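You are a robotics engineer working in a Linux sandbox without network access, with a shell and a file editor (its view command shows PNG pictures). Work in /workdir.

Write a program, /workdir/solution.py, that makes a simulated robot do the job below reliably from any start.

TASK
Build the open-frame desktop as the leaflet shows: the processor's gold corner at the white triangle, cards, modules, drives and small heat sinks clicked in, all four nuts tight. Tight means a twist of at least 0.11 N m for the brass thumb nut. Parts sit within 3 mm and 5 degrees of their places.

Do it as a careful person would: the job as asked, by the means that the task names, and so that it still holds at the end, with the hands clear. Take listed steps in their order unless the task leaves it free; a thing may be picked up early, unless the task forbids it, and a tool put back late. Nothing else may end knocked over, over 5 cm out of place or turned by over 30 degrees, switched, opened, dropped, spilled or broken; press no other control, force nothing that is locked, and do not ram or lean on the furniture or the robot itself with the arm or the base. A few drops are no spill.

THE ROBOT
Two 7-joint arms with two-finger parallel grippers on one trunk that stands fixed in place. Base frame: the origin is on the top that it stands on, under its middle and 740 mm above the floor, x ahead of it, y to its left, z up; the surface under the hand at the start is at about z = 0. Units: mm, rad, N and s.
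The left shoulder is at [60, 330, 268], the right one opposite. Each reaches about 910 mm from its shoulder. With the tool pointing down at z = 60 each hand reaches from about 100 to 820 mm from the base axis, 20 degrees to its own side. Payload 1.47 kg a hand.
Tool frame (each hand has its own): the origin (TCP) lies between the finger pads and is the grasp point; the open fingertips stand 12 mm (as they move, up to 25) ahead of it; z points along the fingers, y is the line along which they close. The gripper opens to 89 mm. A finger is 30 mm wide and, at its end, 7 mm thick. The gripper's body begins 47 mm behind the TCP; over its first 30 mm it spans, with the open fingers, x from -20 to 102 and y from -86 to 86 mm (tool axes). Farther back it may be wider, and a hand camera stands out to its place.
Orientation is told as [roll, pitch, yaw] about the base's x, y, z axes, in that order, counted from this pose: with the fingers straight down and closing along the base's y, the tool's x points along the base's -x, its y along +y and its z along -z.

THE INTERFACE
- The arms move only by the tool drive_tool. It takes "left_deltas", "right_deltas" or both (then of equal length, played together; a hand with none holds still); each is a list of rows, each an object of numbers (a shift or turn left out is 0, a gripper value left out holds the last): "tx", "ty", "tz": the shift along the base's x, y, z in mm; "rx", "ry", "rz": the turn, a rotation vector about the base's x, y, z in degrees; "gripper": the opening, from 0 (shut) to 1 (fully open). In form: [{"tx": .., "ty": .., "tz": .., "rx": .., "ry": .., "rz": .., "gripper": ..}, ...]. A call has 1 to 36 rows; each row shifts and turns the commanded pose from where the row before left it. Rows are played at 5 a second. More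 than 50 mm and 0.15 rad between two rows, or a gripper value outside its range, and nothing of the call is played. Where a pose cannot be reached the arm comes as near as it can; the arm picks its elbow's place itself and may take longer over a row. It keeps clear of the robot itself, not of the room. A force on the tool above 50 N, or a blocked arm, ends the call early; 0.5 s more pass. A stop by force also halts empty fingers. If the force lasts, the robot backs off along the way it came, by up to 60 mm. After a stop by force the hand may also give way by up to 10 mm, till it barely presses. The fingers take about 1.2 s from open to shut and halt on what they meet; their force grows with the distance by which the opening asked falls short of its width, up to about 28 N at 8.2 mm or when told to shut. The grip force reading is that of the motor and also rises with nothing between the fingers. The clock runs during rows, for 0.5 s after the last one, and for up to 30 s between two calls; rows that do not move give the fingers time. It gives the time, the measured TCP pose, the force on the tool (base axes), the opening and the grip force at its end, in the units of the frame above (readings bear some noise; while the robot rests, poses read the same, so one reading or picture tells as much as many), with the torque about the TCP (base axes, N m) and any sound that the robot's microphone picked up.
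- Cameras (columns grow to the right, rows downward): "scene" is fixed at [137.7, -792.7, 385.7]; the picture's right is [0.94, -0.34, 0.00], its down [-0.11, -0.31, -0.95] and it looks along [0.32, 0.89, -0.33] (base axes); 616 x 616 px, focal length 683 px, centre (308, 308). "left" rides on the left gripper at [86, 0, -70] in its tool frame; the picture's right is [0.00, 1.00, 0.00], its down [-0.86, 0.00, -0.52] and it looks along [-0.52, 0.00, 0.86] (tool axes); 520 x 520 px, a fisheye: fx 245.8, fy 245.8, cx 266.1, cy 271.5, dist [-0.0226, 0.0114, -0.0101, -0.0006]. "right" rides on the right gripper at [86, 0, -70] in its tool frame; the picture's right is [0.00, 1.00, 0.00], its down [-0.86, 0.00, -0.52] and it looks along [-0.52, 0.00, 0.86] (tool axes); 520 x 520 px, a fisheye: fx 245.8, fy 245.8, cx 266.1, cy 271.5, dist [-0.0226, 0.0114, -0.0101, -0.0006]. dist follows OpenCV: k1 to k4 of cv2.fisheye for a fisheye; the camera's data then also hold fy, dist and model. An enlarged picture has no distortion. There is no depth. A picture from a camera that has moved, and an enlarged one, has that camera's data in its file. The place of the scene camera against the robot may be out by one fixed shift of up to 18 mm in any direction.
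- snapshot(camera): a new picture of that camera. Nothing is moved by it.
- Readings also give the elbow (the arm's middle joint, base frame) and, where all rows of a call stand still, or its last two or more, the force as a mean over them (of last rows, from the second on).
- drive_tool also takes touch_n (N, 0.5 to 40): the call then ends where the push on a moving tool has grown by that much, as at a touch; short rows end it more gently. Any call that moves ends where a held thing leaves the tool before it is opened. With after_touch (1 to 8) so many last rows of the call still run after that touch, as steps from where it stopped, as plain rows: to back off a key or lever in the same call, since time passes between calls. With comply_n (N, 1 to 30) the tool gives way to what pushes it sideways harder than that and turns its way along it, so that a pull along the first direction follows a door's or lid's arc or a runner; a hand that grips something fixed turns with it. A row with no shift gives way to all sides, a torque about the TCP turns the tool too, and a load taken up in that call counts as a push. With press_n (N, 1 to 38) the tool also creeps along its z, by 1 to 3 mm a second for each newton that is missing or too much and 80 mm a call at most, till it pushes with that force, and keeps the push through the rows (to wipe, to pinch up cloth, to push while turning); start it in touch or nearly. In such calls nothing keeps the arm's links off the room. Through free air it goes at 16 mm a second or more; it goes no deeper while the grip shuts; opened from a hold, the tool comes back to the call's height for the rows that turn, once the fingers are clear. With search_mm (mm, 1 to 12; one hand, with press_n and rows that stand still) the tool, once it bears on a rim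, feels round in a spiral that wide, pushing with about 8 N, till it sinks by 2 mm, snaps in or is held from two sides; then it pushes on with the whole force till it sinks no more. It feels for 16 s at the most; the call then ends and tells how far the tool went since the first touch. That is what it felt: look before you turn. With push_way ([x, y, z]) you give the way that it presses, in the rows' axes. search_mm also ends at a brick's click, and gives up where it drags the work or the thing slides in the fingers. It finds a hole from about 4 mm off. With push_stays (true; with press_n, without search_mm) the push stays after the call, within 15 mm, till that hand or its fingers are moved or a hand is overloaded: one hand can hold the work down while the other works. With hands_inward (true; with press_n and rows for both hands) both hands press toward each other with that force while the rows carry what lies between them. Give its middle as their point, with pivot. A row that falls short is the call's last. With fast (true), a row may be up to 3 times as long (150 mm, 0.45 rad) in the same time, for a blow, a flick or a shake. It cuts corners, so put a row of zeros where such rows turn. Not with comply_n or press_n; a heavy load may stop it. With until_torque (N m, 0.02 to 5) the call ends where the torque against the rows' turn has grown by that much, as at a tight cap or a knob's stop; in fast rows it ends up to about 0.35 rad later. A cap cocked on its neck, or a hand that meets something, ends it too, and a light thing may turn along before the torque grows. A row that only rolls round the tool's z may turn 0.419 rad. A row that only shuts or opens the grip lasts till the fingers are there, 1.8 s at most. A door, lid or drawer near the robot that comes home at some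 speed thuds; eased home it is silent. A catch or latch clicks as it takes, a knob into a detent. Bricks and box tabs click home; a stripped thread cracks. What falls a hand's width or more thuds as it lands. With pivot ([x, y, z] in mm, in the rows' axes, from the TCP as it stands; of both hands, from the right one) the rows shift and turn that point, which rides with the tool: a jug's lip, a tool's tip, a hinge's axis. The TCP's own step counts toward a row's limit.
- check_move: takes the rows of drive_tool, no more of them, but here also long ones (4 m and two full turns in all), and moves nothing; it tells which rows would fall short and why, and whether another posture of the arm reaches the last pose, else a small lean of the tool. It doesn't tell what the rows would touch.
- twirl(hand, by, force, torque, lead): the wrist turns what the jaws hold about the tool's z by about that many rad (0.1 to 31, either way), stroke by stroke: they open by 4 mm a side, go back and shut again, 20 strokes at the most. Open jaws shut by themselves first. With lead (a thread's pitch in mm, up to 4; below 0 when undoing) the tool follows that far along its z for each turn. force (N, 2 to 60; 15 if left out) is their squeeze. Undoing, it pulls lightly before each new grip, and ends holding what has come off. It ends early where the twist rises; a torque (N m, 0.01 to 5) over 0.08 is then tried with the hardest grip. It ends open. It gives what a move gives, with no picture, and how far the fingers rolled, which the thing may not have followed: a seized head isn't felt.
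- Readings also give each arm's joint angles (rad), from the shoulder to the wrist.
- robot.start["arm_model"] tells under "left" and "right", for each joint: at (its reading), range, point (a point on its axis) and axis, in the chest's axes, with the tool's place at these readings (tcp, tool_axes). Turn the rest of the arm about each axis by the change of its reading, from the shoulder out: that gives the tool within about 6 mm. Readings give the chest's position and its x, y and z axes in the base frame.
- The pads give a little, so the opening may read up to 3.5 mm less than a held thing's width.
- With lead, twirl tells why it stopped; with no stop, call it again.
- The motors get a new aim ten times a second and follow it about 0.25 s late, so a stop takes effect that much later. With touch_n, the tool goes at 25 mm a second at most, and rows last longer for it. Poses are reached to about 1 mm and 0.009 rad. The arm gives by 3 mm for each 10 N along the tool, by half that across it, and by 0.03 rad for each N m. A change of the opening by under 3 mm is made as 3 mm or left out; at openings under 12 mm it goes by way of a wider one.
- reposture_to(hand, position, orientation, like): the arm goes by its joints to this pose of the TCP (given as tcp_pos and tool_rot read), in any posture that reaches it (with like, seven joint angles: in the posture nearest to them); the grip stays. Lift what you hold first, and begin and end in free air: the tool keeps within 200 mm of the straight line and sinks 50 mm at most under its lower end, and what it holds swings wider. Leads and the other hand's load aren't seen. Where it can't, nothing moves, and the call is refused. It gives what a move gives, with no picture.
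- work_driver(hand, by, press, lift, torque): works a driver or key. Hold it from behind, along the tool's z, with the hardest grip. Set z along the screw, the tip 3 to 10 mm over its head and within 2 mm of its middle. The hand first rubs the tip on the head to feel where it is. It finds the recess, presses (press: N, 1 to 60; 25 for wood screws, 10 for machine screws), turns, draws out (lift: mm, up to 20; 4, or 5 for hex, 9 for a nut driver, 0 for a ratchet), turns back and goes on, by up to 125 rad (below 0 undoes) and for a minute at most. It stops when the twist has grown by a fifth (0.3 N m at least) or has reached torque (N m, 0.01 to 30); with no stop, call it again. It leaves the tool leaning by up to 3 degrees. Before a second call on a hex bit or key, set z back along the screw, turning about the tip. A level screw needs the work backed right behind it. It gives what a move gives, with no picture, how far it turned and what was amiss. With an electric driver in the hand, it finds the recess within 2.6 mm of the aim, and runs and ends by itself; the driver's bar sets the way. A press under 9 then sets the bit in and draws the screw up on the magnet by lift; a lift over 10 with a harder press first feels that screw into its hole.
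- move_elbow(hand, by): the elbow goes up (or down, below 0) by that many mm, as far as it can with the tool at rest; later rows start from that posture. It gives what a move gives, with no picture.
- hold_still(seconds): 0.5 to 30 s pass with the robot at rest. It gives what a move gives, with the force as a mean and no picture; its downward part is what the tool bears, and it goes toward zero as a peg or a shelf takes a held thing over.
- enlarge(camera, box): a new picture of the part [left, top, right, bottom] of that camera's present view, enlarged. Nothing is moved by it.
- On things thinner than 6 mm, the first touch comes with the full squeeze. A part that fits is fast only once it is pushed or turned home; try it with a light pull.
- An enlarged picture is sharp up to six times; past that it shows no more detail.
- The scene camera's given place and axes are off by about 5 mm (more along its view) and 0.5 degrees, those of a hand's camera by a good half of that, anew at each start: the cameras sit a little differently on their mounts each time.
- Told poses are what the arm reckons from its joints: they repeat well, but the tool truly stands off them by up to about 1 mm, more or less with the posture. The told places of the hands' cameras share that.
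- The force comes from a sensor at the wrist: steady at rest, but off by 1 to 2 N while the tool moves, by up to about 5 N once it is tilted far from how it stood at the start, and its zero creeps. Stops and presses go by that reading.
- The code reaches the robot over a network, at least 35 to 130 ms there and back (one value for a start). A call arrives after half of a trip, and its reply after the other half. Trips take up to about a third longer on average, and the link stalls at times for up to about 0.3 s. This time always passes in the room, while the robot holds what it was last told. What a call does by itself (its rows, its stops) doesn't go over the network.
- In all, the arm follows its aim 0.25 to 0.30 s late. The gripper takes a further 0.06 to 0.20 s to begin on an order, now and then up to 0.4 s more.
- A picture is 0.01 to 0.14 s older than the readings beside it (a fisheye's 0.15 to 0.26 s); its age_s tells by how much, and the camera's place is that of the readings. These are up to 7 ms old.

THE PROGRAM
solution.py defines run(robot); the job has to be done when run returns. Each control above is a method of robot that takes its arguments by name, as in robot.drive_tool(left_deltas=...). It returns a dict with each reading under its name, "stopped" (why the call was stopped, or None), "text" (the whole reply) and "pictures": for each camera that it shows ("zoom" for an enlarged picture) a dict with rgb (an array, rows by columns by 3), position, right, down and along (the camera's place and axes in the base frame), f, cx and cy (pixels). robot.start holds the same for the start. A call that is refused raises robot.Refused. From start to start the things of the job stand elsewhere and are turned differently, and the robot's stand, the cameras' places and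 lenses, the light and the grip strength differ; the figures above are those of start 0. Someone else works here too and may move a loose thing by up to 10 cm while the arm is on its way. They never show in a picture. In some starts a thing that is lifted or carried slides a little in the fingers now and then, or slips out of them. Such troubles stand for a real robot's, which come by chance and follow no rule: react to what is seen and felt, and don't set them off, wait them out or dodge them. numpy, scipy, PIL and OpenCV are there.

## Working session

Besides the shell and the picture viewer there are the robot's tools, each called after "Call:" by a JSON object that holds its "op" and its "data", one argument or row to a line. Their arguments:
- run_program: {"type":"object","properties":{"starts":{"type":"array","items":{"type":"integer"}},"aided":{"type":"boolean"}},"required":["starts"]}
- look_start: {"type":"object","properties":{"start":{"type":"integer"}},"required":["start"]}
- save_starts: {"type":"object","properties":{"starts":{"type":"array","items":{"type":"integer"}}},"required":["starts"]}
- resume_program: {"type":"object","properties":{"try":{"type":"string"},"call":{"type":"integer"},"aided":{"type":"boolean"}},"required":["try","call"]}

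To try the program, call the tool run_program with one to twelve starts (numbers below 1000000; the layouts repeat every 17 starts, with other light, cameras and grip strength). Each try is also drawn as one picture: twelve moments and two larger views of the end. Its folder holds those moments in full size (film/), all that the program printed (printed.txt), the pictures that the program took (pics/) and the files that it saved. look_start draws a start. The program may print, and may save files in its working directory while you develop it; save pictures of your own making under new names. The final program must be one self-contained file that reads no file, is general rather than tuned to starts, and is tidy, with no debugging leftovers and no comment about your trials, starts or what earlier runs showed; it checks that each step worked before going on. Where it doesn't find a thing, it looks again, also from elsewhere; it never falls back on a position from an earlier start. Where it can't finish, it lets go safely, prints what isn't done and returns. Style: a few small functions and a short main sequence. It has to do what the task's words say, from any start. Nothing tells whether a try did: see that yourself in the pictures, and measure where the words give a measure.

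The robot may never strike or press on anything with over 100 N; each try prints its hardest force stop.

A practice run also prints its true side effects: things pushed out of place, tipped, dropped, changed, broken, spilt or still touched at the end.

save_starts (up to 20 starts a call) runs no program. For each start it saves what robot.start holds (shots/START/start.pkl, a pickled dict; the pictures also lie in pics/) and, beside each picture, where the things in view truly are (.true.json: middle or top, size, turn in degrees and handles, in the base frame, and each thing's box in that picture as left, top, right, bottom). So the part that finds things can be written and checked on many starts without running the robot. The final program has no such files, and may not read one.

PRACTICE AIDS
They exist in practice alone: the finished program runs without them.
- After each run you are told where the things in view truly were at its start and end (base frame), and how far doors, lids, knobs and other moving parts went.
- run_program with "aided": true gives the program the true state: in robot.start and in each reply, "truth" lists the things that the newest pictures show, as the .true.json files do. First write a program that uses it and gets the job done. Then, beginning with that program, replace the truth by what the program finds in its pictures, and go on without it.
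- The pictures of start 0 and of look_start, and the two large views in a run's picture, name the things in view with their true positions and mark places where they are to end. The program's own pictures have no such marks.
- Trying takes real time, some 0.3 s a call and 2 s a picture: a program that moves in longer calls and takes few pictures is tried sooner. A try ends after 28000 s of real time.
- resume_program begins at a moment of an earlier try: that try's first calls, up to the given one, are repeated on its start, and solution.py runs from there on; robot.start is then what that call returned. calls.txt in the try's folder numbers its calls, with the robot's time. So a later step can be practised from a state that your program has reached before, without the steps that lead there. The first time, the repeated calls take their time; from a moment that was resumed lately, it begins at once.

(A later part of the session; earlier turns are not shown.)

```bash
cd /workdir && cat lg.py && ls runs | tail -14 && python3 lg.py 029_start79 14 -v | head -120
```

```text
"""lg.py RUN [part indices] [-v] [-b]: compact view of dev.txt (-b: only parts with trouble)"""
import sys,re,glob
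verbose='-v' in sys.argv; idx=[int(a) for a in sys.argv[2:] if a[0]!='-']
for f in sorted(glob.glob(f'/workdir/runs/{sys.argv[1]}{"" if "start" in sys.argv[1] else "*"}/dev.txt')):
  print('##',f.split('/')[-2])
  for t in open(f).read().split('=====')[1:]:
    L=t.splitlines(); out=[]; k=int(L[0].split()[0])
    if idx and k not in idx: continue
    if '-b' in sys.argv and 'SAY' not in t.replace('SAY The desk','') and 'RESULT True' in t and 'heard\': \'t' not in t: continue
    if verbose:
        print('\n'.join(l[:200].replace(', ',',').replace("the force on the tool changed by as much as was asked;",'touch') for l in L if (not ' repos ' in l or 'stopped' in l or 'heard' in l) and ' hold_ ' not in l)); continue
    for l in L[1:]:
        w=l.split()
        if l.startswith('STATE'): out.append('@'+w[3]) if w[1][0]!='s' else None
        elif l.startswith('  fit'): out.append('%s%s:%.1f'%({'take':'T','check_hold':'h','check_frame':'f'}.get(w[1],'s'),w[3][2:],sum(x*x for x in eval(re.search(r'd (\[.*?\])',l).group(1)))**.5))
        elif l.startswith('search') and 'TROUBLE' not in l: out.append('S'+re.search(r'r(\d+) q(\S+)',l).group(1)+'q'+re.search(r' q\d(\S+)',l).group(1)+(lambda m:'e%.0f'%sum(x*x for x in eval(m.group(1)))**.5 if m else '')(re.search(r'err (\[.*?\])',l)))
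        elif l.startswith('choose') and 'TROUBLE' not in l: m=re.search(r'(left|right) (\[.*\])',l); g=eval(m.group(2)); out.append(m.group(1)[0].upper()+str([x[0] for x in g]).replace(' ','')) if g[0][3] else None
        elif l.startswith('HEIGHT'): z='z%s'%eval(re.search(r'\[.*?\]',l).group(0))[2]; out.append(z) if z!=out[-1] else None
        elif l.startswith(('press_home','screw_down','roll_home')) and 'TROUBLE' not in l: out.append(w[1][0]+w[2][0])
        elif l.startswith(('SAY','RESULT F')): out.append('{'+re.sub(r'the | of the fingers|'+L[0].split(None,1)[1],'',l.split(': ')[-1]).strip()[:40]+'}')
        elif 'heard' in l and 'TEXT' not in l: out.append('<'+re.search(r"'heard': '(.*?)'",l).group(1)+'>')
        elif l.startswith('INJECT'): out.append('**'+w[1]+'**')
        elif l.startswith('GAVE'): out.append('GAVEUP')
        elif 'pivot' in l: out.append('%')
        elif 'search_mm' in l: out.append('~')
        elif 'passed its limit' in l or 'left the' in l or 'REFUSED' in l or 'blocked' in l: out.append('!R' if 'REFUSED' in l else '!'+l.strip()[:12]+l[-50:])
    print(L[0].strip()[:9],*out)
027_start2
028_start2
029_start77
029_start78
029_start79
029_start80
029_start81
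029_start82
029_start83
029_start84
029_start85
029_start86
029_start90
029_start91
## 029_start79
 14 network card
STATE 14 call 997 real 3468 cpu 303
search network card r22 q0.57 at [353.5,575.6,14.1] up [1.0,-0.08,0.01] err  (7.6s)
choose network card left [(38.0,[31.0,58.0,37.0],[-0.87,0.5,0.0],3.5),(10.6,[4.0,2.0,53.0],[0.0,0.5,-0.87],8.0)] (1.0s)
  1004 t2258 drive l 1x{gripper: 0.52} {} -> [330.5,552.3,194.2] F [-0.5,0.0,-0.6] g 45.9 
  fit take #1009 q0.44 d [-0.08,-0.26,-0.01] [-0.2,0.1,0.0] f401 err 
  1010 t2270 drive l 2x{tx: -1.26,ty: 8.44,tz: -18.08,rx: -0.16,ry: 0.07,rz: -0.05} {} -> [351.6,583.8,77.3] F [0.0,-0.3,-0.5] g 45.9 
  1011 t2273 drive l 12x{tx: -2.87,ty: 19.06,tz: -40.66} {touch_n: 5} -> [349.2,603.3,36.0] F [0.1,-0.5,-0.6] g 45.9 
  1012 t2274 drive l 1x{gripper: 0.0} {} -> [349.3,603.3,36.0] F [0.2,-0.4,-0.3] g 38.1 
  1013 t2276 drive l 5x{tx: 0.28,tz: 21.47,rx: 0.15,ry: -0.05,rz: 0.09} {touch_n: np.float64(5.593461934411353)} -> [349.8,603.1,57.8] F [0.0,-0.6,-1.1] g 38.1 
  1014 t2277 drive l 3x{tz: 38.0} {} -> [349.6,603.0,95.9] F [0.2,-0.5,-1.4] g 38.1 
  fit check_hold #1016 q0.45 d [-0.24,0.86,-0.21] [-0.3,0.1,0.3] f121 err 
choose network card left [(39.1,[30.0,58.0,36.0],[-0.86,0.5,0.0],0.0),(1.6,[0.0,-3.0,74.0],[0.0,0.26,-0.97],4.8)] (0.2s)
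  fit check_hold #1021 q0.34 d [0.17,-0.55,1.99] [-0.1,-2.1,-0.2] f121 err 
  1022 t2290 drive r 1x{gripper: 0.11} {} -> [331.9,-330.5,622.4] F [1.0,-1.0,0.1] g 9.3 
  fit take #1025 q0.55 d [0.78,-1.35,0.46] [-0.8,0.4,-1.2] f440 err 
  1026 t2296 drive r 2x{tx: 9.31,ty: 2.8,tz: -18.01,rx: 0.88,ry: 0.76,rz: -2.54} {} -> [350.9,-83.8,243.0] F [0.6,-2.0,0.0] g 9.3 
  1027 t2299 drive r 12x{tx: 22.68,ty: 10.94,tz: -37.29} {touch_n: 5} -> [374.2,-72.4,206.4] F [0.6,-1.8,0.1] g 9.3 
  1028 t2300 drive r 1x{gripper: 0.0} {} -> [374.0,-72.7,206.0] F [0.3,-2.3,0.1] g 1.6 
  1029 t2301 drive l 1x{gripper: 0.52} {} -> [373.3,-5.5,163.1] F [0.4,-1.1,-1.1] g 45.9 
  1030 t2303 drive l 4x{tx: 40.91,ty: 25.91,tz: 43.47,rx: 0.03,ry: 0.05,rz: 0.03} {} -> [413.4,20.9,206.8] F [0.8,-1.1,-1.4] g 45.9 
  fit check_hold #1032 q0.48 d [0.13,0.06,0.54] [0.9,0.0,-0.1] f233 err 
choose network card right [(2.6,[-1.0,-4.0,75.0],[0.02,0.26,-0.97],0.0),(52.0,[-7.0,45.0,36.0],[0.87,-0.5,0.0],4.2),(1.6,[0.0,-3.0,74.0],[0.0,0.26,-0.97],9.0)] (6.9s)
  fit check_hold #1036 q0.59 d [0.55,0.05,0.81] [0.1,0.5,-0.1] f235 err 
  1037 t2320 drive l 1x{gripper: 0.67} {} -> [331.9,329.8,622.2] F [-1.2,0.0,-0.9] g 60.1 
  fit take #1040 q0.50 d [-0.16,0.26,0.64] [-1.0,-0.4,0.5] f550 err 
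  1041 t2326 drive l 2x{tx: -6.52,ty: -17.05,tz: -6.12,rx: -0.87,ry: -0.77,rz: 0.59} {} -> [291.5,-55.0,187.3] F [-1.1,-1.2,-2.0] g 60.1 
  1042 t2329 drive l 12x{tx: -13.27,ty: -41.32,tz: -11.89} {touch_n: 5} -> [278.1,-95.6,174.3] F [-0.9,-1.2,-1.9] g 60.1 
  1043 t2331 drive l 1x{gripper: 0.0} {} -> [278.5,-95.6,175.2] F [-0.4,-1.0,-0.9] g 52.4 
  1044 t2332 drive r 1x{gripper: 0.11} {} -> [243.0,-130.1,215.2] F [0.0,-0.7,0.4] g 9.9 
  1045 t2334 drive r 4x{tx: 0.35,ty: -25.8,tz: 59.6,rx: -0.06,ry: 0.13,rz: 0.19} {} -> [243.4,-156.6,275.1] F [0.1,-0.7,0.5] g 9.9 
  fit check_hold #1047 q0.51 d [0.05,0.26,0.38] [0.1,0.5,0.1] f324 err 
choose network card left [(53.4,[-8.0,45.0,36.0],[0.87,-0.49,0.0],0.0),(1.6,[0.0,-3.0,74.0],[0.0,0.26,-0.97],4.8)] (0.3s)
     UNLIKE [-0.43,0.0,0.0,2.72,0.95,1.65,2.43] [-0.09,0.0,-0.33,2.72,0.95,1.66,2.43] from [0.48,0.09,0.2,2.51,1.74,1.13,2.47]
  fit check_hold #1051 q0.42 d [0.1,-0.31,-0.45] [0.2,-0.9,0.1] f326 err 
  1052 t2345 drive r 1x{gripper: 0.11} {} -> [331.9,-330.2,622.6] F [1.3,-0.9,0.1] g 9.9 
  fit take #1056 q0.59 d [1.3,-1.27,-0.22] [0.0,0.1,-1.1] f444 err 
  1057 t2351 drive r 2x{tx: -3.46,ty: 5.08,tz: -18.62,rx: 0.17,ry: -0.17,rz: -0.37} {} -> [274.1,154.1,256.9] F [0.6,-0.2,0.4] g 9.9 
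  1058 t2354 drive r 12x{tx: -9.92,ty: 14.67,tz: -41.37} {touch_n: 5} -> [264.4,168.2,215.5] F [0.3,-0.2,0.8] g 9.9 
  1059 t2355 drive r 1x{gripper: 0.0} {} -> [264.3,168.7,216.6] F [0.0,0.3,2.4] g 1.6 
  1060 t2357 drive l 1x{gripper: 0.68} {} -> [284.6,205.5,170.1] F [-1.3,-1.3,-2.1] g 60.5 
  1061 t2358 drive l 4x{tx: 11.73,ty: 62.77,tz: 11.05,rx: 0.11} {} -> [295.6,268.5,180.6] F [-1.6,-1.2,-2.2] g 60.5 
  fit check_hold #1063 q0.57 d [-0.06,0.21,-0.15] [0.8,-0.4,-0.2] f233 err 
choose network card right [(2.6,[-1.0,-4.0,74.0],[0.01,0.27,-0.96],0.0),(52.0,[-7.0,45.0,36.0],[0.87,-0.5,0.0],4.2),(1.6,[0.0,-3.0,74.0],[0.0,0.26,-0.97],9.0)] (6.7s)
1065 reposture_to REFUSED it found no way there; nothing moved
  fit check_hold #1069 q0.31 d [0.09,-0.28,1.04] [-0.7,0.1,0.0] f229 err 
  1070 t2378 drive l 1x{gripper: 0.67} {} -> [332.2,329.8,622.7] F [-1.1,0.0,-1.1] g 60.5 
  fit take #1073 q0.49 d [-0.77,1.36,-0.1] [-0.4,0.4,0.1] f598 err 
  1074 t2382 drive l 2x{tx: -4.57,ty: -8.77,tz: -17.07,rx: -1.04,ry: 0.62,rz: -0.15} {} -> [469.2,56.9,228.6] F [-0.4,-0.9,-1.4] g 60.5 
  1075 t2385 drive l 12x{tx: -12.48,ty: -26.64,tz: -34.06} {touch_n: 5} -> [456.9,30.7,195.1] F [-0.4,-0.7,-1.6] g 60.5 
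  1076 t2387 drive l 1x{gripper: 0.0} {} -> [457.0,30.6,195.1] F [-1.0,-0.6,-0.9] g 52.4 
  1077 t2388 drive r 1x{gripper: 0.11} {} -> [399.8,4.6,194.1] F [-0.3,-3.5,0.4] g 9.9 
  1078 t2390 drive r 4x{tx: -40.08,ty: -38.37,tz: 32.72,rx: -0.14,ry: 0.15,rz: 0.13} {} -> [359.2,-34.2,226.4] F [0.0,-3.3,0.2] g 9.9 
  fit check_hold #1080 q0.39 d [-0.01,-0.41,0.62] [0.0,0.0,0.1] f228 err 
choose network card left [(53.4,[-8.0,46.0,36.0],[0.87,-0.5,0.0],0.0),(1.6,[0.0,-3.0,74.0],[0.0,0.26,-0.97],4.8)] (0.3s)
  fit check_hold #1086 q0.49 d [-0.02,0.01,-0.04] [0.3,0.0,0.0] f234 err 
  1087 t2404 drive r 1x{gripper: 0.11} {} -> [332.1,-329.9,622.2] F [1.2,-1.0,-0.1] g 9.9 
  fit take #1090 q0.60 d [0.98,-0.43,-0.11] [0.2,0.5,0.4] f446 err 
  1091 t2409 drive r 2x{tx: -4.77,ty: 15.66,tz: -10.91,rx: 0.37,ry: 0.61,rz: 0.19} {} -> [349.7,10.2,191.5] F [-0.4,-1.9,1.2] g 9.9 
  1092 t2412 drive r 12x{tx: -15.75,ty: 36.13,tz: -21.71} {touch_n: 5} -> [335.0,46.4,170.2] F [-0.6,-1.8,1.2] g 9.9 
  1093 t2414 drive r 1x{gripper: 0.0} {} -> [335.1,46.2,170.1] F [-0.5,-1.9,1.2] g 1.6 
  1094 t2415 drive l 1x{gripper: 0.68} {} -> [350.7,103.4,149.6] F [-0.5,-0.7,-1.5] g 60.5 
  1095 t2417 drive l 4x{tx: 22.13,ty: 45.55,tz: 40.96,rx: -0.06,ry: 0.06} {} -> [372.3,148.8,190.8] F [-0.4,-0.9,-1.7] g 60.5 
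SAY network card: the network card keeps changing hands
  fit check_hold #1097 q0.51 d [0.04,0.0,-0.72] [0.4,0.2,-0.1] f234 err 
choose network card right [(2.6,[0.0,-3.0,74.0],[0.01,0.26,-0.97],0.0)] (0.0s)
  fit check_hold #1103 q0.52 d [0.19,0.45,4.04] [-0.1,0.8,-0.2] f231 err 
  fit check_frame #1105 q0.46 d [1.18,-0.86,0.45] [0.0,0.0,0.0] f747 err 
  1106 t2435 drive r 6x{tx: 0.51,ty: -0.45,tz: -27.13,rx: 0.18,ry: 0.78,rz: -0.18} {touch_n: 4} -> [329.0,354.9,118.0] F [1.1,-0.5,-0.2] g 1.6 
  fit check_hold #1108 q0.50 d [0.0,-0.09,0.6] [0.0,0.3,-0.1] f244 err 
  fit check_frame #1110 q0.47 d [0.38,0.19,0.09] [0.0,0.0,0.0] f647 err 
  1111 t2440 drive r 3x{tx: 0.44,ty: 0.18,tz: -4.2,rx: 0.03,ry: 0.34,rz: -0.1} {touch_n: 4} -> [329.4,354.9,113.5] F [1.4,0.1,-0.3] g 1.6 
HEIGHT feel [0.5,0.0,8.5]
  1112 t2442 drive r 7x{tz: -16.48} {touch_n: 4} -> [329.4,355.2,105.9] F [1.2,-0.4,0.7] g 1.6 {'stopped': ' touch'}
HEIGHT feel [0.1,0.0,0.9]
HEIGHT feel [0.1,0.0,0.9]
  1113 t2443 drive r 1x{tz: -2.0} {} -> [329.4,355.2,105.9] F [1.2,-0.7,3.1] g 1.6 
  1114 t2444 drive r 1x{ty: -0.03,tz: -2.6} {} -> [329.5,355.4,105.9] F [0.9,-1.1,5.1] g 1.6 
  1115 t2445 drive r 1x{tx: -0.1,ty: -0.21,tz: -3.1} {} -> [329.6,355.3,105.9] F [0.3,-1.2,8.2] g 1.6 
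  1116 t2446 drive r 1x{tx: -0.23,ty: -0.15,tz: -3.88} {} -> [329.5,355.5,105.9] F [0.8,-1.8,12.6] g 1.6 
  1117 t2446 drive r 1x{tx: -0.11,ty: -0.35,tz: -4.0} {} -> [329.9,356.1,105.8] F [0.5,-2.5,16.5] g 1.9 
  1118 t2447 drive r 1x{tx: -0.42,ty: -0.84,tz: -4.0} {} -> [330.3,356.4,105.4] F [1.0,-3.0,19.9] g 1.9 
  1119 t2448 drive r 1x{tx: -0.65,ty: -1.0,tz: -2.72} {} -> [330.2,356.1,105.3] F [1.1,-2.9,22.1] g 1.9 
  1120 t2449 drive r 1x{tx: -0.57,ty: -0.88,tz: -1.84} {} -> [330.0,355.4,105.1] F [1.5,-2.6,24.0] g 1.9 
  1121 t2450 drive r 1x{tx: -0.39,ty: -0.36,tz: -1.08} {} -> [330.0,355.3,105.0] F [1.3,-2.7,24.6] g 1.9 
  1122 t2451 drive r 1x{tx: -0.41,ty: -0.3,tz: -0.84} {} -> [330.0,355.1,105.0] F [2.3,-2.7,25.4] g 1.6 
  1123 t2453 drive r 5x{tx: 3.48,ty: 4.02,tz: 25.15,rx: 1.36,ry: -0.63,rz: -0.07} {} -> [329.8,354.6,105.2] F [1.3,-1.2,0.9] g 1.6 
HEIGHT set_ [-0.7,1.6,0.3]
  1124 t2454 drive r 1x{gripper: 0.11} {} -> [329.9,354.4,105.2] F [1.1,-0.5,0.2] g 9.9 
  1125 t2456 drive r 4x{tx: -16.31,ty: -2.74,tz: 63.11,rx: 0.23,ry: -0.11,rz: -0.23} {} -> [313.0,351.5,167.6] F [1.1,-0.2,-0.2] g 9.9 
  1126 t2457 drive l 1x{gripper: 0.0} {} -> [332.0,330.4,621.8] F [-1.0,-0.1,-0.9] g 0.0 
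  fit check_frame #1131 q0.22 d [-1.38,0.39,-0.16] [0.0,0.0,0.0] f734 err 
  1132 t2467 drive l 4x{tx: -1.42,ty: 0.42,tz: -28.2,rx: -0.02,ry: -0.04} {touch_n: 4} -> [331.4,355.4,130.9] F [-0.4,-0.5,-0.8] g 0.0 
  1133 t2470 drive l 11x{tz: -26.0} {touch_n: 4} -> [331.2,355.2,103.8] F [-0.1,-0.5,-1.1] g 0.0 
  1134 t2472 drive l 5x{tz: 54.0} {} -> [331.3,355.1,158.1] F [-0.1,-0.4,-1.2] g 0.0 
press_home PRESSED False (17.1s)
  1135 t2473 drive l 1x{gripper: 0.0} {} -> [331.3,355.1,158.2] F [-0.1,-0.5,-1.1] g 0.0 
  fit check_frame #1137 q0.21 d [0.0,-0.09,0.1] [0.0,0.0,0.0] f731 err 
  1138 t2476 drive l 4x{tx: -0.04,ty: -0.12,tz: -27.82,rx: 0.02,ry: -0.02} {touch_n: 4} -> [331.0,355.0,130.5] F [-0.1,-0.3,-0.9] g 0.0 
  1139 t2479 drive l 11x{tz: -26.0} {touch_n: 4} -> [331.5,354.9,103.3] F [0.1,-0.3,-0.7] g 0.0 
  1140 t2480 drive l 5x{tz: 54.0} {} -> [331.0,354.9,158.3] F [0.1,-0.6,-1.0] g 0.0 
press_home PRESSED False (11.5s)
SAY network card: the network card is not home
  1142 t2484 drive l 1x{gripper: 1.0} {} -> [164.9,466.7,309.3] F [0.3,-0.4,-0.8] g 88.7 
  1172 t2525 drive r 1x{gripper: 1.0} {} -> [171.0,-170.2,309.5] F [0.9,-0.2,0.6] g 88.7 
follow frame [-0.4,0.2,-0.2,0.0,0.0,0.0]
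follow parts rack [0.7,0.2,0.3,0.1,0.0,0.0]
follow card rack [-0.3,-1.3,0.4,0.1,0.0,0.2]
STATE s1189 call 1189 real 3919 cpu 353
  truth []
search network card r600 q0.64 at [310.9,570.5,78.4] up [0.17,0.98,0.03] err  (25.6s)
STATE s1199 call 1199 real 3976 cpu 376
  truth []
search network card r22 q0.14 at [305.0,575.0,90.0] up [0.14,0.98,0.15] err  (22.4s)
follow frame [0.0,0.1,-0.1,0.0,0.0,0.0]
follow parts rack [0.2,-0.1,0.2,0.1,0.0,0.0]
follow card rack [-0.1,-0.5,0.1,0.1,0.0,0.0]
STATE s1247 call 1247 real 4078 cpu 395
  truth []
```

```bash
cd /workdir && python3 lg.py 029 9 10 12 14 15 | cut -c1-210
```

```text
## 029_start77
9 memory  @982 S22q.55 L[6.6] T.56:0.3 h.49:1.0 h.41:0.1 f.42:1.9 h.36:0.4 f.38:0.1 z6.1 z-1.1 <snap> z-2.2
10 memory @1020 S22q.40 L[6.6] T.49:0.1 h.48:0.5 h.42:0.5 f.47:1.9 h.37:0.3 f.28:0.3 z6.0 z-0.8 <snap> z-2.1
12 flash  @1114 S22q.42 R[6.2] T.50:0.9 h.41:1.0 h.39:0.1 f.53:2.3 h.42:0.1 f.50:0.3 z5.9 z-0.9 <snap> z-2.2
15 graphi @1182 S22q.72 L[15.4] T.73:0.2 h.67:0.4 h.64:4.8 f.43:1.2 h.63:0.1 f.31:0.3 z8.7 z-0.1 z-0.2 f.39:0.6 <snap> PT
14 networ @1234 S22q.68 L[62.0,1.6] T.57:0.7 h.42:0.7 h.46:0.8 T.44:2.9 h.61:4.3 h.36:1.2 f.44:1.4 h.35:0.3 f.45:0.2 z9.4 z-1.6 z-2.3 f.15:0.5 <snap> PT
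## 029_start78
9 memory  @900 S22q.50 L[6.6] T.59:0.7 h.44:0.8 h.47:0.3 f.42:1.2 h.45:0.6 f.52:0.6 z6.0 z3.4 ~ z-0.1 f.41:0.4 <snap> PT
10 memory @952 S22q.52 L[6.6] T.59:0.9 h.47:1.4 h.44:0.9 f.35:1.5 h.44:0.3 f.32:0.3 z6.3 z0.6 <snap> z-0.7
12 flash  @1027 S22q.41 R[6.2] T.44:0.8 h.44:1.6 h.28:1.0 f.36:0.8 h.25:0.4 f.29:0.2 z6.6 z-0.7 <snap> z-1.8
14 networ @1090 S22q.39 L[1.6] T.55:1.0 h.34:1.6 h.36:0.8 f.51:1.9 h.39:1.4 f.50:0.3 z8.3 z6.9 ~ z0.8 z0.9 z0.6 f.40:2.2 <snap> PT
15 graphi @1150 S22q.69 L[15.4] T.64:0.8 h.68:0.5 h.42:0.3 f.26:1.7 h.44:0.3 f.20:0.4 z8.8 z-1.2 z-1.3 f.28:0.8 <snap> PT
## 029_start79
9 memory  @763 S22q.44 L[6.6] T.58:0.2 h.53:0.3 h.37:0.5 f.44:2.7 h.37:0.4 f.42:0.4 z6.2 z-0.9 <snap> z-2.1
10 memory @801 S22q.58 L[6.6] T.59:0.4 h.45:0.6 h.42:0.4 f.39:0.4 h.43:0.3 f.22:0.2 z6.1 z-0.1 <snap> z-1.4
12 flash  @875 S22q.43 R[6.2] T.51:1.1 h.36:1.3 h.36:0.2 f.47:0.5 h.36:0.2 f.41:0.4 z6.4 z0.8 <snap> z-0.4
15 graphi @943 S22q.70 L[15.4] T.65:0.3 h.58:0.6 h.73:0.1 f.35:0.9 h.70:0.3 f.25:0.3 z9.3 z3.7 ~ z-0.2 z-0.3 f.41:0.3 <snap> PT
14 networ @997 S22q.57 L[38.0,10.6] T.44:0.3 h.45:0.9 h.34:2.1 T.55:1.6 h.48:0.6 h.59:1.0 T.50:0.7 h.51:0.5 h.42:0.6 T.59:1.8 h.57:0.3 !R h.31:1.1 T.49:1.6 h.39:0.7 h.49:0.0 T.60:1.1 {keeps changing hands} h.51
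## 029_start80
9 memory  @736 S22q.53 R[6.6] T.69:0.9 h.53:1.4 h.40:0.6 f.45:0.9 h.35:0.6 f.42:0.5 z6.1 z1.0 z0.8 f.42:1.2 <snap> PT
10 memory @794 S22q.49 L[6.6] T.47:0.5 h.43:0.8 h.29:0.5 f.38:1.3 h.31:0.5 f.32:0.3 z6.8 z-0.8 <snap> z-1.9
12 flash  @1208 S22q.45 L[6.2] T.46:1.3 h.41:0.9 h.32:1.2 f.29:0.8 h.31:0.3 f.24:0.4 z6.6 z1.2 <snap> z-0.7
14 networ @1276 S22q.53 L[24.0,1.6] T.49:0.7 h.35:0.6 h.37:0.3 T.44:0.7 h.42:0.8 h.29:1.2 f.54:1.4 h.29:0.4 f.52:0.4 z8.5 z0.0 z-0.9 f.42:1.2 <snap> PT
15 graphi @1344 S22q.66 L[15.4,15.4] T.40:1.2 h.65:0.8 h.71:0.3 T.65:1.5 h.67:1.2 h.61:0.4 f.24:0.9 h.58:0.3 f.16:0.2 z9.2 z-0.6 z-0.8 f.35:0.7 <snap> PT
## 029_start81
9 memory  @822 S22q.73 L[6.6] T.69:1.2 h.57:0.3 h.52:0.9 f.51:2.4 h.50:0.2 f.51:0.2 z5.8 z2.7 ~ z0.3 <snap> z-0.8
10 memory @861 S22q.52 L[6.6] T.63:1.5 h.58:0.6 h.48:0.3 f.44:0.4 h.41:0.3 f.33:0.7 z5.7 z4.2 ~ z-0.3 z-0.2 <snap> z-1.4
12 flash  @955 S22q.29 R[6.2] T.38:1.9 h.42:2.1 h.35:0.4 f.29:1.5 h.31:0.4 f.26:0.2 z6.3 z5.0 <snap> z0.7
14 networ @1016 S22q.57 L[22.5,10.6] T.61:0.5 h.51:0.5 !1038 t2370 rtool; the commanded pose is now the measured one'} {slipped out} S600q.56 S22q.56 L[52.0,1.6] T.59:0.5 h.47:0.4 h.46:0.5 T.43:1.7 h.24:0.8 h.1
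15 graphi @1297 S22q.65 L[15.4] T.62:0.7 h.57:1.7 h.71:1.6 f.24:1.1 h.74:0.4 f.14:0.3 z8.2 z5.2 ~ z0.2 z0.3 f.30:0.8 <snap> PT
## 029_start82
9 memory  @1012 S22q.69 R[6.6] T.58:1.0 h.54:1.6 h.42:0.3 f.43:0.8 h.37:0.8 f.39:1.1 z6.5 z3.1 ~ z0.2 z0.1 <snap> z-1.2
10 memory @1054 S22q.53 L[6.6] T.60:1.0 h.52:0.3 h.43:0.4 f.44:1.3 h.39:0.3 f.28:0.2 z6.2 z-0.4 z-0.3 f.36:0.8 <snap> PT
12 flash  @1165 S22q.47 R[6.2] T.48:1.0 h.46:1.0 h.43:0.3 f.49:0.5 h.39:0.2 f.45:0.2 z6.4 z1.5 <snap> z-2.0
15 graphi @1231 S22q.55 L[15.4] T.55:0.6 h.44:0.6 h.60:0.6 f.33:1.0 h.62:0.7 f.25:0.2 z8.3 z3.9 ~ z-0.5 f.27:0.5 <snap> PT
14 networ @1286 S22q.57 L[24.0,1.6] T.41:1.0 h.37:1.3 h.40:1.1 T.49:2.0 h.52:3.1 h.45:1.5 f.42:1.0 h.47:0.4 f.44:0.0 z8.8 z4.3 ~ z-5.2 z-5.1 f.12:0.5 PF f.13:0.5 PF {is not home} S600q.48 S22q.11 S600q.51 S22q.
## 029_start83
9 memory  @909 S22q.59 L[6.6] T.70:1.2 h.55:2.7 h.44:0.6 f.43:1.3 h.34:0.7 f.43:0.4 z5.5 z-0.6 z-0.7 f.28:1.6 <snap> PT
10 memory @961 S22q.57 L[6.6] T.68:0.8 h.49:1.3 h.43:0.2 f.36:2.3 h.42:0.7 f.22:0.3 z6.1 z-0.5 z-0.2 f.37:1.0 <snap> PT
12 flash  @1051 S22q.37 L[6.2] T.45:0.8 h.38:0.8 h.44:0.5 f.50:0.9 h.39:0.2 f.49:0.5 z6.6 z4.7 <snap> z0.1
14 networ @1118 S22q.48 L[10.6] T.64:1.5 h.47:0.7 h.64:0.8 f.41:1.8 h.44:0.5 f.34:0.1 z8.4 z0.1 z0.2 f.42:1.8 <snap> PT
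15 graphi @1170 S22q.63 L[47.7,15.4] T.62:1.6 h.49:0.9 h.47:0.3 T.71:4.5 h.63:1.7 h.65:1.1 f.25:1.3 h.66:0.5 f.14:0.3 z9.4 z-1.4 f.14:1.4 <snap> PT
## 029_start84
9 memory  @716 S22q.59 L[6.6] T.57:0.9 h.52:1.0 h.42:0.1 f.42:0.3 h.39:0.4 f.41:0.5 z5.8 z-0.3 <snap> z-1.5
10 memory @753 S22q.61 L[6.6] T.61:0.8 h.52:0.6 h.43:0.2 f.41:0.2 h.44:0.4 f.22:0.1 z5.4 z-0.5 f.35:0.7 <snap> PT
12 flash  @844 S22q.38 L[6.2] T.49:2.8 h.35:0.2 h.39:0.3 f.53:0.3 h.33:0.2 f.43:0.4 z6.8 z2.3 <snap> z-0.6
14 networ @907 S22q.67 L[1.0,1.6] T.61:0.8 h.31:1.2 h.46:0.8 T.46:1.4 h.43:1.4 h.45:0.6 f.48:0.4 h.40:0.3 f.49:0.2 z8.3 z0.1 z0.0 f.36:0.9 <snap> PT
15 graphi @982 S22q.67 L[47.7,15.4] T.55:0.3 h.54:0.3 h.51:0.2 T.71:3.4 h.65:0.5 h.57:0.8 f.22:0.7 h.58:0.1 f.13:0.4 z9.1 z-0.7 z-1.3 f.14:0.9 <snap> PT
## 029_start85
9 memory  @2518 S22q.54 L[6.6] T.58:1.7 h.54:0.9 h.41:0.5 f.45:0.8 h.44:0.2 f.43:0.2 z5.8 z0.1 <snap> z-2.4
10 memory @2557 S22q.43 L[6.6] T.56:0.8 h.55:0.7 h.42:0.1 f.41:0.9 h.39:0.4 f.23:0.2 z7.2 z0.0 <snap> z-1.2
12 flash  @2721 S22q.06 S22q.15 S600q.56 S22q.62 L[22.8] T.41:1.7 h.44:4.2 h.28:2.1 f.56:0.7 h.24:2.2 f.40:0.6 z5.9 z-3.4 z-5.0 f.56:0.3 PF f.58:0.3 PF {is not home} S600q.62 S22q.63 L[22.8] T.45:0.6 h.32:2.2 !
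14 networ @3523 S22q.51 L[22.5,10.6] T.51:1.2 h.47:1.0 h.30:1.3 T.39:1.1 h.29:1.1 h.31:2.2 f.36:1.1 h.40:1.0 f.41:1.1 z9.1 z4.2 ~ z-0.1 z-0.2 f.20:0.1 <snap> PT
15 graphi @3603 S22q.71 L[15.4] T.75:0.8 h.69:0.9 h.75:0.3 f.21:1.1 h.75:1.0 f.16:0.5 z8.9 z-0.4 z-0.5 f.16:1.0 <snap> PT
## 029_start86
9 memory  @740 S22q.62 L[6.6] T.63:0.8 h.53:0.9 h.40:3.1 f.42:0.8 h.37:0.3 f.41:0.5 z6.3 z-0.6 <snap> z-2.2
10 memory @777 S22q.67 L[6.6] T.66:1.5 h.56:0.7 h.45:0.7 f.36:0.4 h.42:1.0 f.22:0.2 z6.2 z-0.5 <snap> z-1.8
12 flash  @852 S22q.48 L[6.2] T.47:0.4 h.32:1.3 h.44:0.8 f.51:1.9 h.35:0.8 f.42:0.3 z6.1 z3.7 <snap> z-0.3
14 networ @915 S22q.56 L[22.5,24.0] T.51:0.6 h.57:1.2 h.49:6.2 T.41:2.2 h.43:0.8 !R h.31:0.3 f.48:2.0 h.34:0.3 f.44:0.2 z9.3 z1.3 z0.8 f.17:1.4 <snap> PT
15 graphi @997 S22q.66 L[47.7,15.4] T.55:0.2 h.51:0.8 <thud> !TEXT heard: e tool; the commanded pose is now the measured one {slipped out} !1016 t2249 rtool; the commanded pose is now the measured one'} S600q.8
## 029_start90
9 memory  @734 S22q.62 L[6.6] T.63:0.6 h.51:1.0 h.47:0.9 f.49:1.0 h.43:0.2 f.47:0.3 z6.5 z3.0 ~ z0.2 z0.1 f.49:1.0 <snap> PT
10 memory @785 S22q.62 L[6.6] T.62:0.4 h.53:0.3 h.48:3.9 f.37:1.3 h.40:0.6 f.22:0.3 z6.3 z-0.9 <snap> z-1.9
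12 flash  @1024 S22q.46 R[6.2] T.44:1.3 h.33:0.6 h.34:2.3 f.45:2.0 h.36:0.3 f.37:0.5 z6.6 z0.1 <snap> z-1.3
14 networ @1094 S22q.42 L[24.0] T.35:0.8 h.38:0.8 h.39:0.2 f.27:2.6 h.34:0.5 f.30:0.7 z8.7 z5.3 ~ z0.3 z-0.2 f.44:0.5 <snap> PT
15 graphi @1150 S22q.74 L[15.4] T.69:0.3 h.60:0.4 h.73:0.3 f.20:0.8 h.74:0.5 f.14:0.5 z8.7 z4.0 ~ z-0.3 z-0.2 f.37:0.4 <snap> PT
## 029_start91
9 memory  @717 S22q.61 L[6.6] T.62:1.5 h.53:0.5 h.44:0.4 f.43:0.4 h.38:0.4 f.40:0.8 z6.3 z0.1 <snap> z-1.1
10 memory @755 S22q.61 L[6.6] T.57:1.8 h.49:0.8 h.42:0.1 f.41:1.7 h.38:0.6 f.24:0.5 z6.3 z0.8 <snap> z-0.7
12 flash  @837 S22q.42 L[6.2] T.44:0.8 h.43:0.8 h.37:0.5 f.49:1.8 h.36:0.4 f.44:0.2 z7.0 z3.6 <snap> z-0.6
14 networ @903 S22q.50 L[22.5,10.6] T.51:0.9 h.47:0.8 h.08:3.0 T.22:2.9 h.28:0.5 !R h.28:1.4 f.04:1.9 h.30:0.6 f.40:0.9 h.34:0.6 f.37:0.2 z8.1 z6.4 ~ z1.2 f.18:0.6 <snap> PT
15 graphi @1000 S22q.56 L[62.0,15.4] T.58:0.4 h.57:0.5 !R h.64:1.5 T.58:1.3 h.48:0.7 h.50:0.8 f.22:0.8 h.50:1.6 f.12:0.3 z9.8 z5.2 ~ z0.8 z0.9 f.13:1.0 <snap> PT
```

```bash
cd /workdir && cat src/f_models.py | cut -c1-220
```

```text
# ---------------------------------------------------------------- the things of the job
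# The frame's x points to the drive bays and its y to the ports. A part's origin is the middle of what goes into its seat.

#<FRAME
BOARD = 20
SOCKET = np.array([-3, 25])
STUDS = [(-25, -25), (25, 25), (-25, 25), (25, -25)]
# Colour, middle, size and height above the board.
SLOTS = {"memory 1": ("black", -66, 25, 7, 138.5, 7), "memory 2": ("black", 60, 25, 7, 138.5, 7),
         "graphics": ("blue", -118, 35, 7.1, 89.6, 10), "network": ("white", -162, 35, 7.1, 39.6, 10),
         "power": ("white", 56, -88, 15.6, 56.6, 10), "flash": ("black", -78, -88, 6.8, 25.5, 6.5),
         "coin": ("black", -142, -88, 8.7, 25.5, 10), "chipset": ("grey", -4, -88, 27.8, 27.8, 2.5),
         "regulator": ("grey", -3, 80, 49.8, 9.8, 2.3)}
BAYS = {"orange": (131, -30), "teal": (131, 15), "purple": (131, 60)}
FRAME = ([box("white", -175, 175, -130, 130, 0, 10), block("green", -48, 0, 244, 244, BOARD - 1.6, BOARD),
          block("black", *SOCKET, 43, 43, BOARD, BOARD + 3.8), block("gold", *SOCKET, 32.1, 32.1, BOARD, BOARD + 4),
          box("black", 92, 170, -46, 76, 10, 12), box("steel", -168, -104, 103, 111, BOARD, BOARD + 11.5)]
         + [block(colour, x, y, x_size, y_size, BOARD, BOARD + top) for colour, x, y, x_size, y_size, top in SLOTS.values()]
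         + [block("black", x, y, 76.5, 16, 12, 38.4) for x, y in BAYS.values()]
         + [box("steel", x0, x1, 104, 124, BOARD, BOARD + top) for x0, x1, top in
            ((-78, -61, 28), (-56, -40, 16), (-34, -4, 12), (2, 20, 30), (27, 42, 16))]
         + [block("black", x, y, size, size, BOARD, BOARD + 0.5) for x, y, size in
            ((-134, 60, 8), (-134, 30, 10), (-110, -85, 14), (-42, -65, 8), (-42, -105, 10))])
FRAME_BODY = bounds(FRAME) + Boxes.of([(x, x, y, y, BOARD, 78, 2.5) for x, y in SOCKET + STUDS]
                                      + [(-110, -90, -60, 95, BOARD, BOARD + 8), (-40, 40, -60, -30, BOARD, BOARD + 8)])
#>
#<LEAFLET
LEAFLET = [prism("white", [(0, 0), (262, 150), (0, 150)], -212, 212, 1)]
LEAFLET_SLOPE = pose(turn=np.arctan2(150, 262) * Y)
LEAFLET_BODY = Boxes.of([(0, 80, -215, 215, -40, 302, 6)]).at(LEAFLET_SLOPE)
#>
#<PARTS_RACK
DRIVE_HOLDERS = {"orange": (132, 40, 8), "teal": (132, 85, 8), "purple": (132, -5, 8)}
MEMORY_HOLDERS = {"memory 2": (44, 0, 8), "memory 1": (0, 0, 8)}
PARTS_RACK = ([box("grey", -58, 179, -29, 109, 0, 8), block("grey", 0, 0, 22, 22, 8, 18), block("grey", 55, 70, 15.6, 56.6, 8, 18),
               block("grey", 10, 75, 13, 23, 8, 28), block("grey", -35, 74, 8.7, 25.5, 8, 18)]
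              + [block("grey", x, y, 76.5, 16, 8, 30) for x, y, _ in DRIVE_HOLDERS.values()])
#>
#<CARD_RACK
CARD_RACK = ([box("grey", -119, 68, -83.5, 83.5, 0, 8), block("grey", -54.4, -10, 7, 89.6, 8, 17.5),
              block("grey", -101.4, -11.4, 7, 39.6, 8, 17.5), block("grey", -101, 53, 12, 11, 8, 18),
              block("grey", -101.4, -38, 8, 8, 8, 45)] + [block("grey", x, -63, 3, 8, 8, 45) for x in (-57, -37)]
             + [block("grey", x, 0, 7, 138.5, 8, 14) for x in (0, 44)]
             + [block("grey", x, y, 13, 8, 8, 35) for x in (0, 44) for y in (-62, 62)])
#>
#<PROCESSOR
PROCESSOR = [block("green", 0, 0, 37.2, 37.2, 0, 1.2), block("grey", 0, 0, 30.75, 30.75, 1.2, 4.7),
             prism("gold", [(-14.2, -14.2), (0, -14.2), (-14.2, 0)], 4.7, 4.8)]
#>
#<CHIPSET_SINK
CHIPSET_SINK = ([block("black", 0, 0, 34, 34, 0, 2), block("brass", 0, 0, 34, 34, 2, 13.9)]
                + [block("gold", x, y, 3, 3, 13.9, 14) for x, y in itertools.product(np.linspace(-15.5, 15.5, 7), repeat=2)])
#>
#<REGULATOR_SINK
REGULATOR_SINK = ([block("black", 0, 0, 56, 16, 0, P(5.3))]
                  + [block("black", x, y, 3, 3, 5, 22) for x in np.linspace(-26.5, 26.5, 11) for y in (-6.5, 0, 6.5)])
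#>
#<COOLER
PINS = [*itertools.product(np.linspace(-28.5, 28.5, 13), np.linspace(-17.5, 17.5, 8)),
        *itertools.product(np.linspace(-17.5, 17.5, 8), (-28.5, -23, 23, 28.5))]
COOLER = ([block("grey", 0, 0, 60, 60, 0, 5), block("steel", 0, 0, 60, 38, 5, 25.9), block("steel", 0, 0, 38, 60, 5, 25.9)]
          + [block("white", x, y, 2.9, 2.9, 25.9, 26) for x, y in PINS] + [rod("black", x, y, 2.3, 5, 5.1) for x, y in STUDS])
#>
#<FAN
FAN = ([block("dark", 0, 0, 60, 60, 0, 15), rod("steel", 0, 0, 28.5, 15, 15.05), rod("white", 0, 0, 12.3, 15, 15.1)]
       + [rod("black", x, y, 2.3, 15, 15.1) for x, y in STUDS])
FAN_ON_STUDS = moved(FAN[:3] + [rod("grey", x, y, 1.9, 15, 24) for x, y in STUDS], pose((*SOCKET, BOARD + 36)))
#>
#<NUT
NUT = [rod("ochre", 0, 0, P(4.5), 0, 3), rod("ochre", 0, 0, P(8.6), P(3), 11), rod("any", 0, 0, P(2.1), 11, 11.1)]
#>
#<MEMORY
MEMORY = [block("green", 0, 0, 1.4, 133, 0, 8), block("gold", 0, 0, 1.5, 131, 1.2, 5.4), block("red", 0, 0, 6.5, 132, 8, 36),
          block("steel", 0, 0, 6.6, 90, 18.8, 25.2)]
#>
#<POWER
POWER = ([block("white", 0, 0, P(10), P(51), 0, P(12)), block("yellow", 0, 0, 1.6, P(51.8), 12, P(41.8))]
         + [block("dark", 0, y * 17, P(12.6), P(10.5), P(28.3), P(39.5)) for y in (-1, 0, 1)]
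         + [rod("any", y * 17, P(20), P(3.8), -6.5, 6.5, 0) for y in (-1, 0, 1)])
#>
#<FLASH
FLASH = [block("green", 0, 0, 1.4, 20, 0, 8), block("gold", 0, 0, 1.5, 18, 1.2, 5.4), block("blue", 0, 0, P(6.2), P(22.8), 8, P(44))]
#>
#<COIN
COIN = [rod("grey", 0, 10, 10, -1.6, 1.6, 0)]
#>
#<NETWORK
BRACKET = [box("steel", -2.7, 15.2, 82, 83, 10, 72), box("steel", -2.7, 15.2, 83, 92.5, 71.5, 72)]
NETWORK = BRACKET + [block("gold", 0, 0, 1.7, 32, 1.2, 5.4), block("green", 0, 0, 1.6, 33.8, 0, 10),
                     box("green", -0.8, 0.8, -30, 82, 10, 62), box("black", 0.8, 9.8, 0, 24, 24, 48),
                     box("grey", 0.8, 14, 60.5, 82, 18, 34), box("grey", 0.8, 14, 60.5, 82, 40, 56)]
GRAPHICS = BRACKET + [block("gold", 0, 0, 1.7, 82, 1.2, 5.4), block("black", 0, 0, 1.6, 83.8, 0, 10),
                      box("black", -0.8, 0.8, -66, 82, 10, 62), box("dark", 0.8, 14.6, -62, 70, 12.3, 59.7),
                      box("grey", 0.8, 8, -62, 70, 59.7, 60), rod("steel", 2, 36, 22.3, 14.6, 14.7, 0),
                      rod("dark", 2, 36, 9.8, 14.6, 14.8, 0)]
#>
#<DRIVE
DRIVE_CAP = [(89.5, 34.3), (104.5, 34.3), (106, 32.9), (106, -32.9), (104.5, -34.3), (89.5, -34.3)]


def drive(colour):
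    return [block("dark", 0, 0, 70, 9.6, 0, 91), block("white", 0, 0, 59, 9.8, 31, 67), block(colour, 0, 0, 59, 9.8, 67, 82),
            prism(colour, DRIVE_CAP, -5.8, 5.8, 1)]
#>
```

```bash
cd /workdir && cat ov.py && ls runs/029_start79/ov | grep -E "^11[0-3].*jpg" && S=500 python3 ov.py 3 029_start79:1103,1105,1108,1110,1131,1137
```

```text
"""ov.py COLS run:part:who[:k] ... or run:n,n ; SIZE env"""
import sys,glob,cv2,re,os
from util import *
ims=[]; S=int(os.environ.get('S',390))
for a in sys.argv[2:]:
    run,*rest=a.split(':')
    if len(rest)==1: ns=rest[0].split(',')
    else:
        t=[x for x in open(f'runs/{run}/dev.txt').read().split('=====')[1:] if x.split()[0]==rest[0]][0]; al=re.findall(r'fit (\w+) #(\d+)',t)
        ns=[al[int(k)][1] for k in rest[1].split(',')]
    for n in ns:
        f=glob.glob(f'runs/{run}/ov/{int(n):04d}_*.jpg')[0]; im=cv2.resize(cv2.imread(f)[:,:,::-1],(S,S),interpolation=cv2.INTER_AREA); cv2.putText(im,run.split('_')[1][5:]+' '+f.split('/')[-1][:-4],(3,14),0,.5,(255,255,0)); ims.append(im)
save('v/a.png',tile(ims,int(sys.argv[1])))
1103_check_hold.jpg
1105_check_frame.jpg
1108_check_hold.jpg
1110_check_frame.jpg
1131_check_frame.jpg
1137_check_frame.jpg
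```

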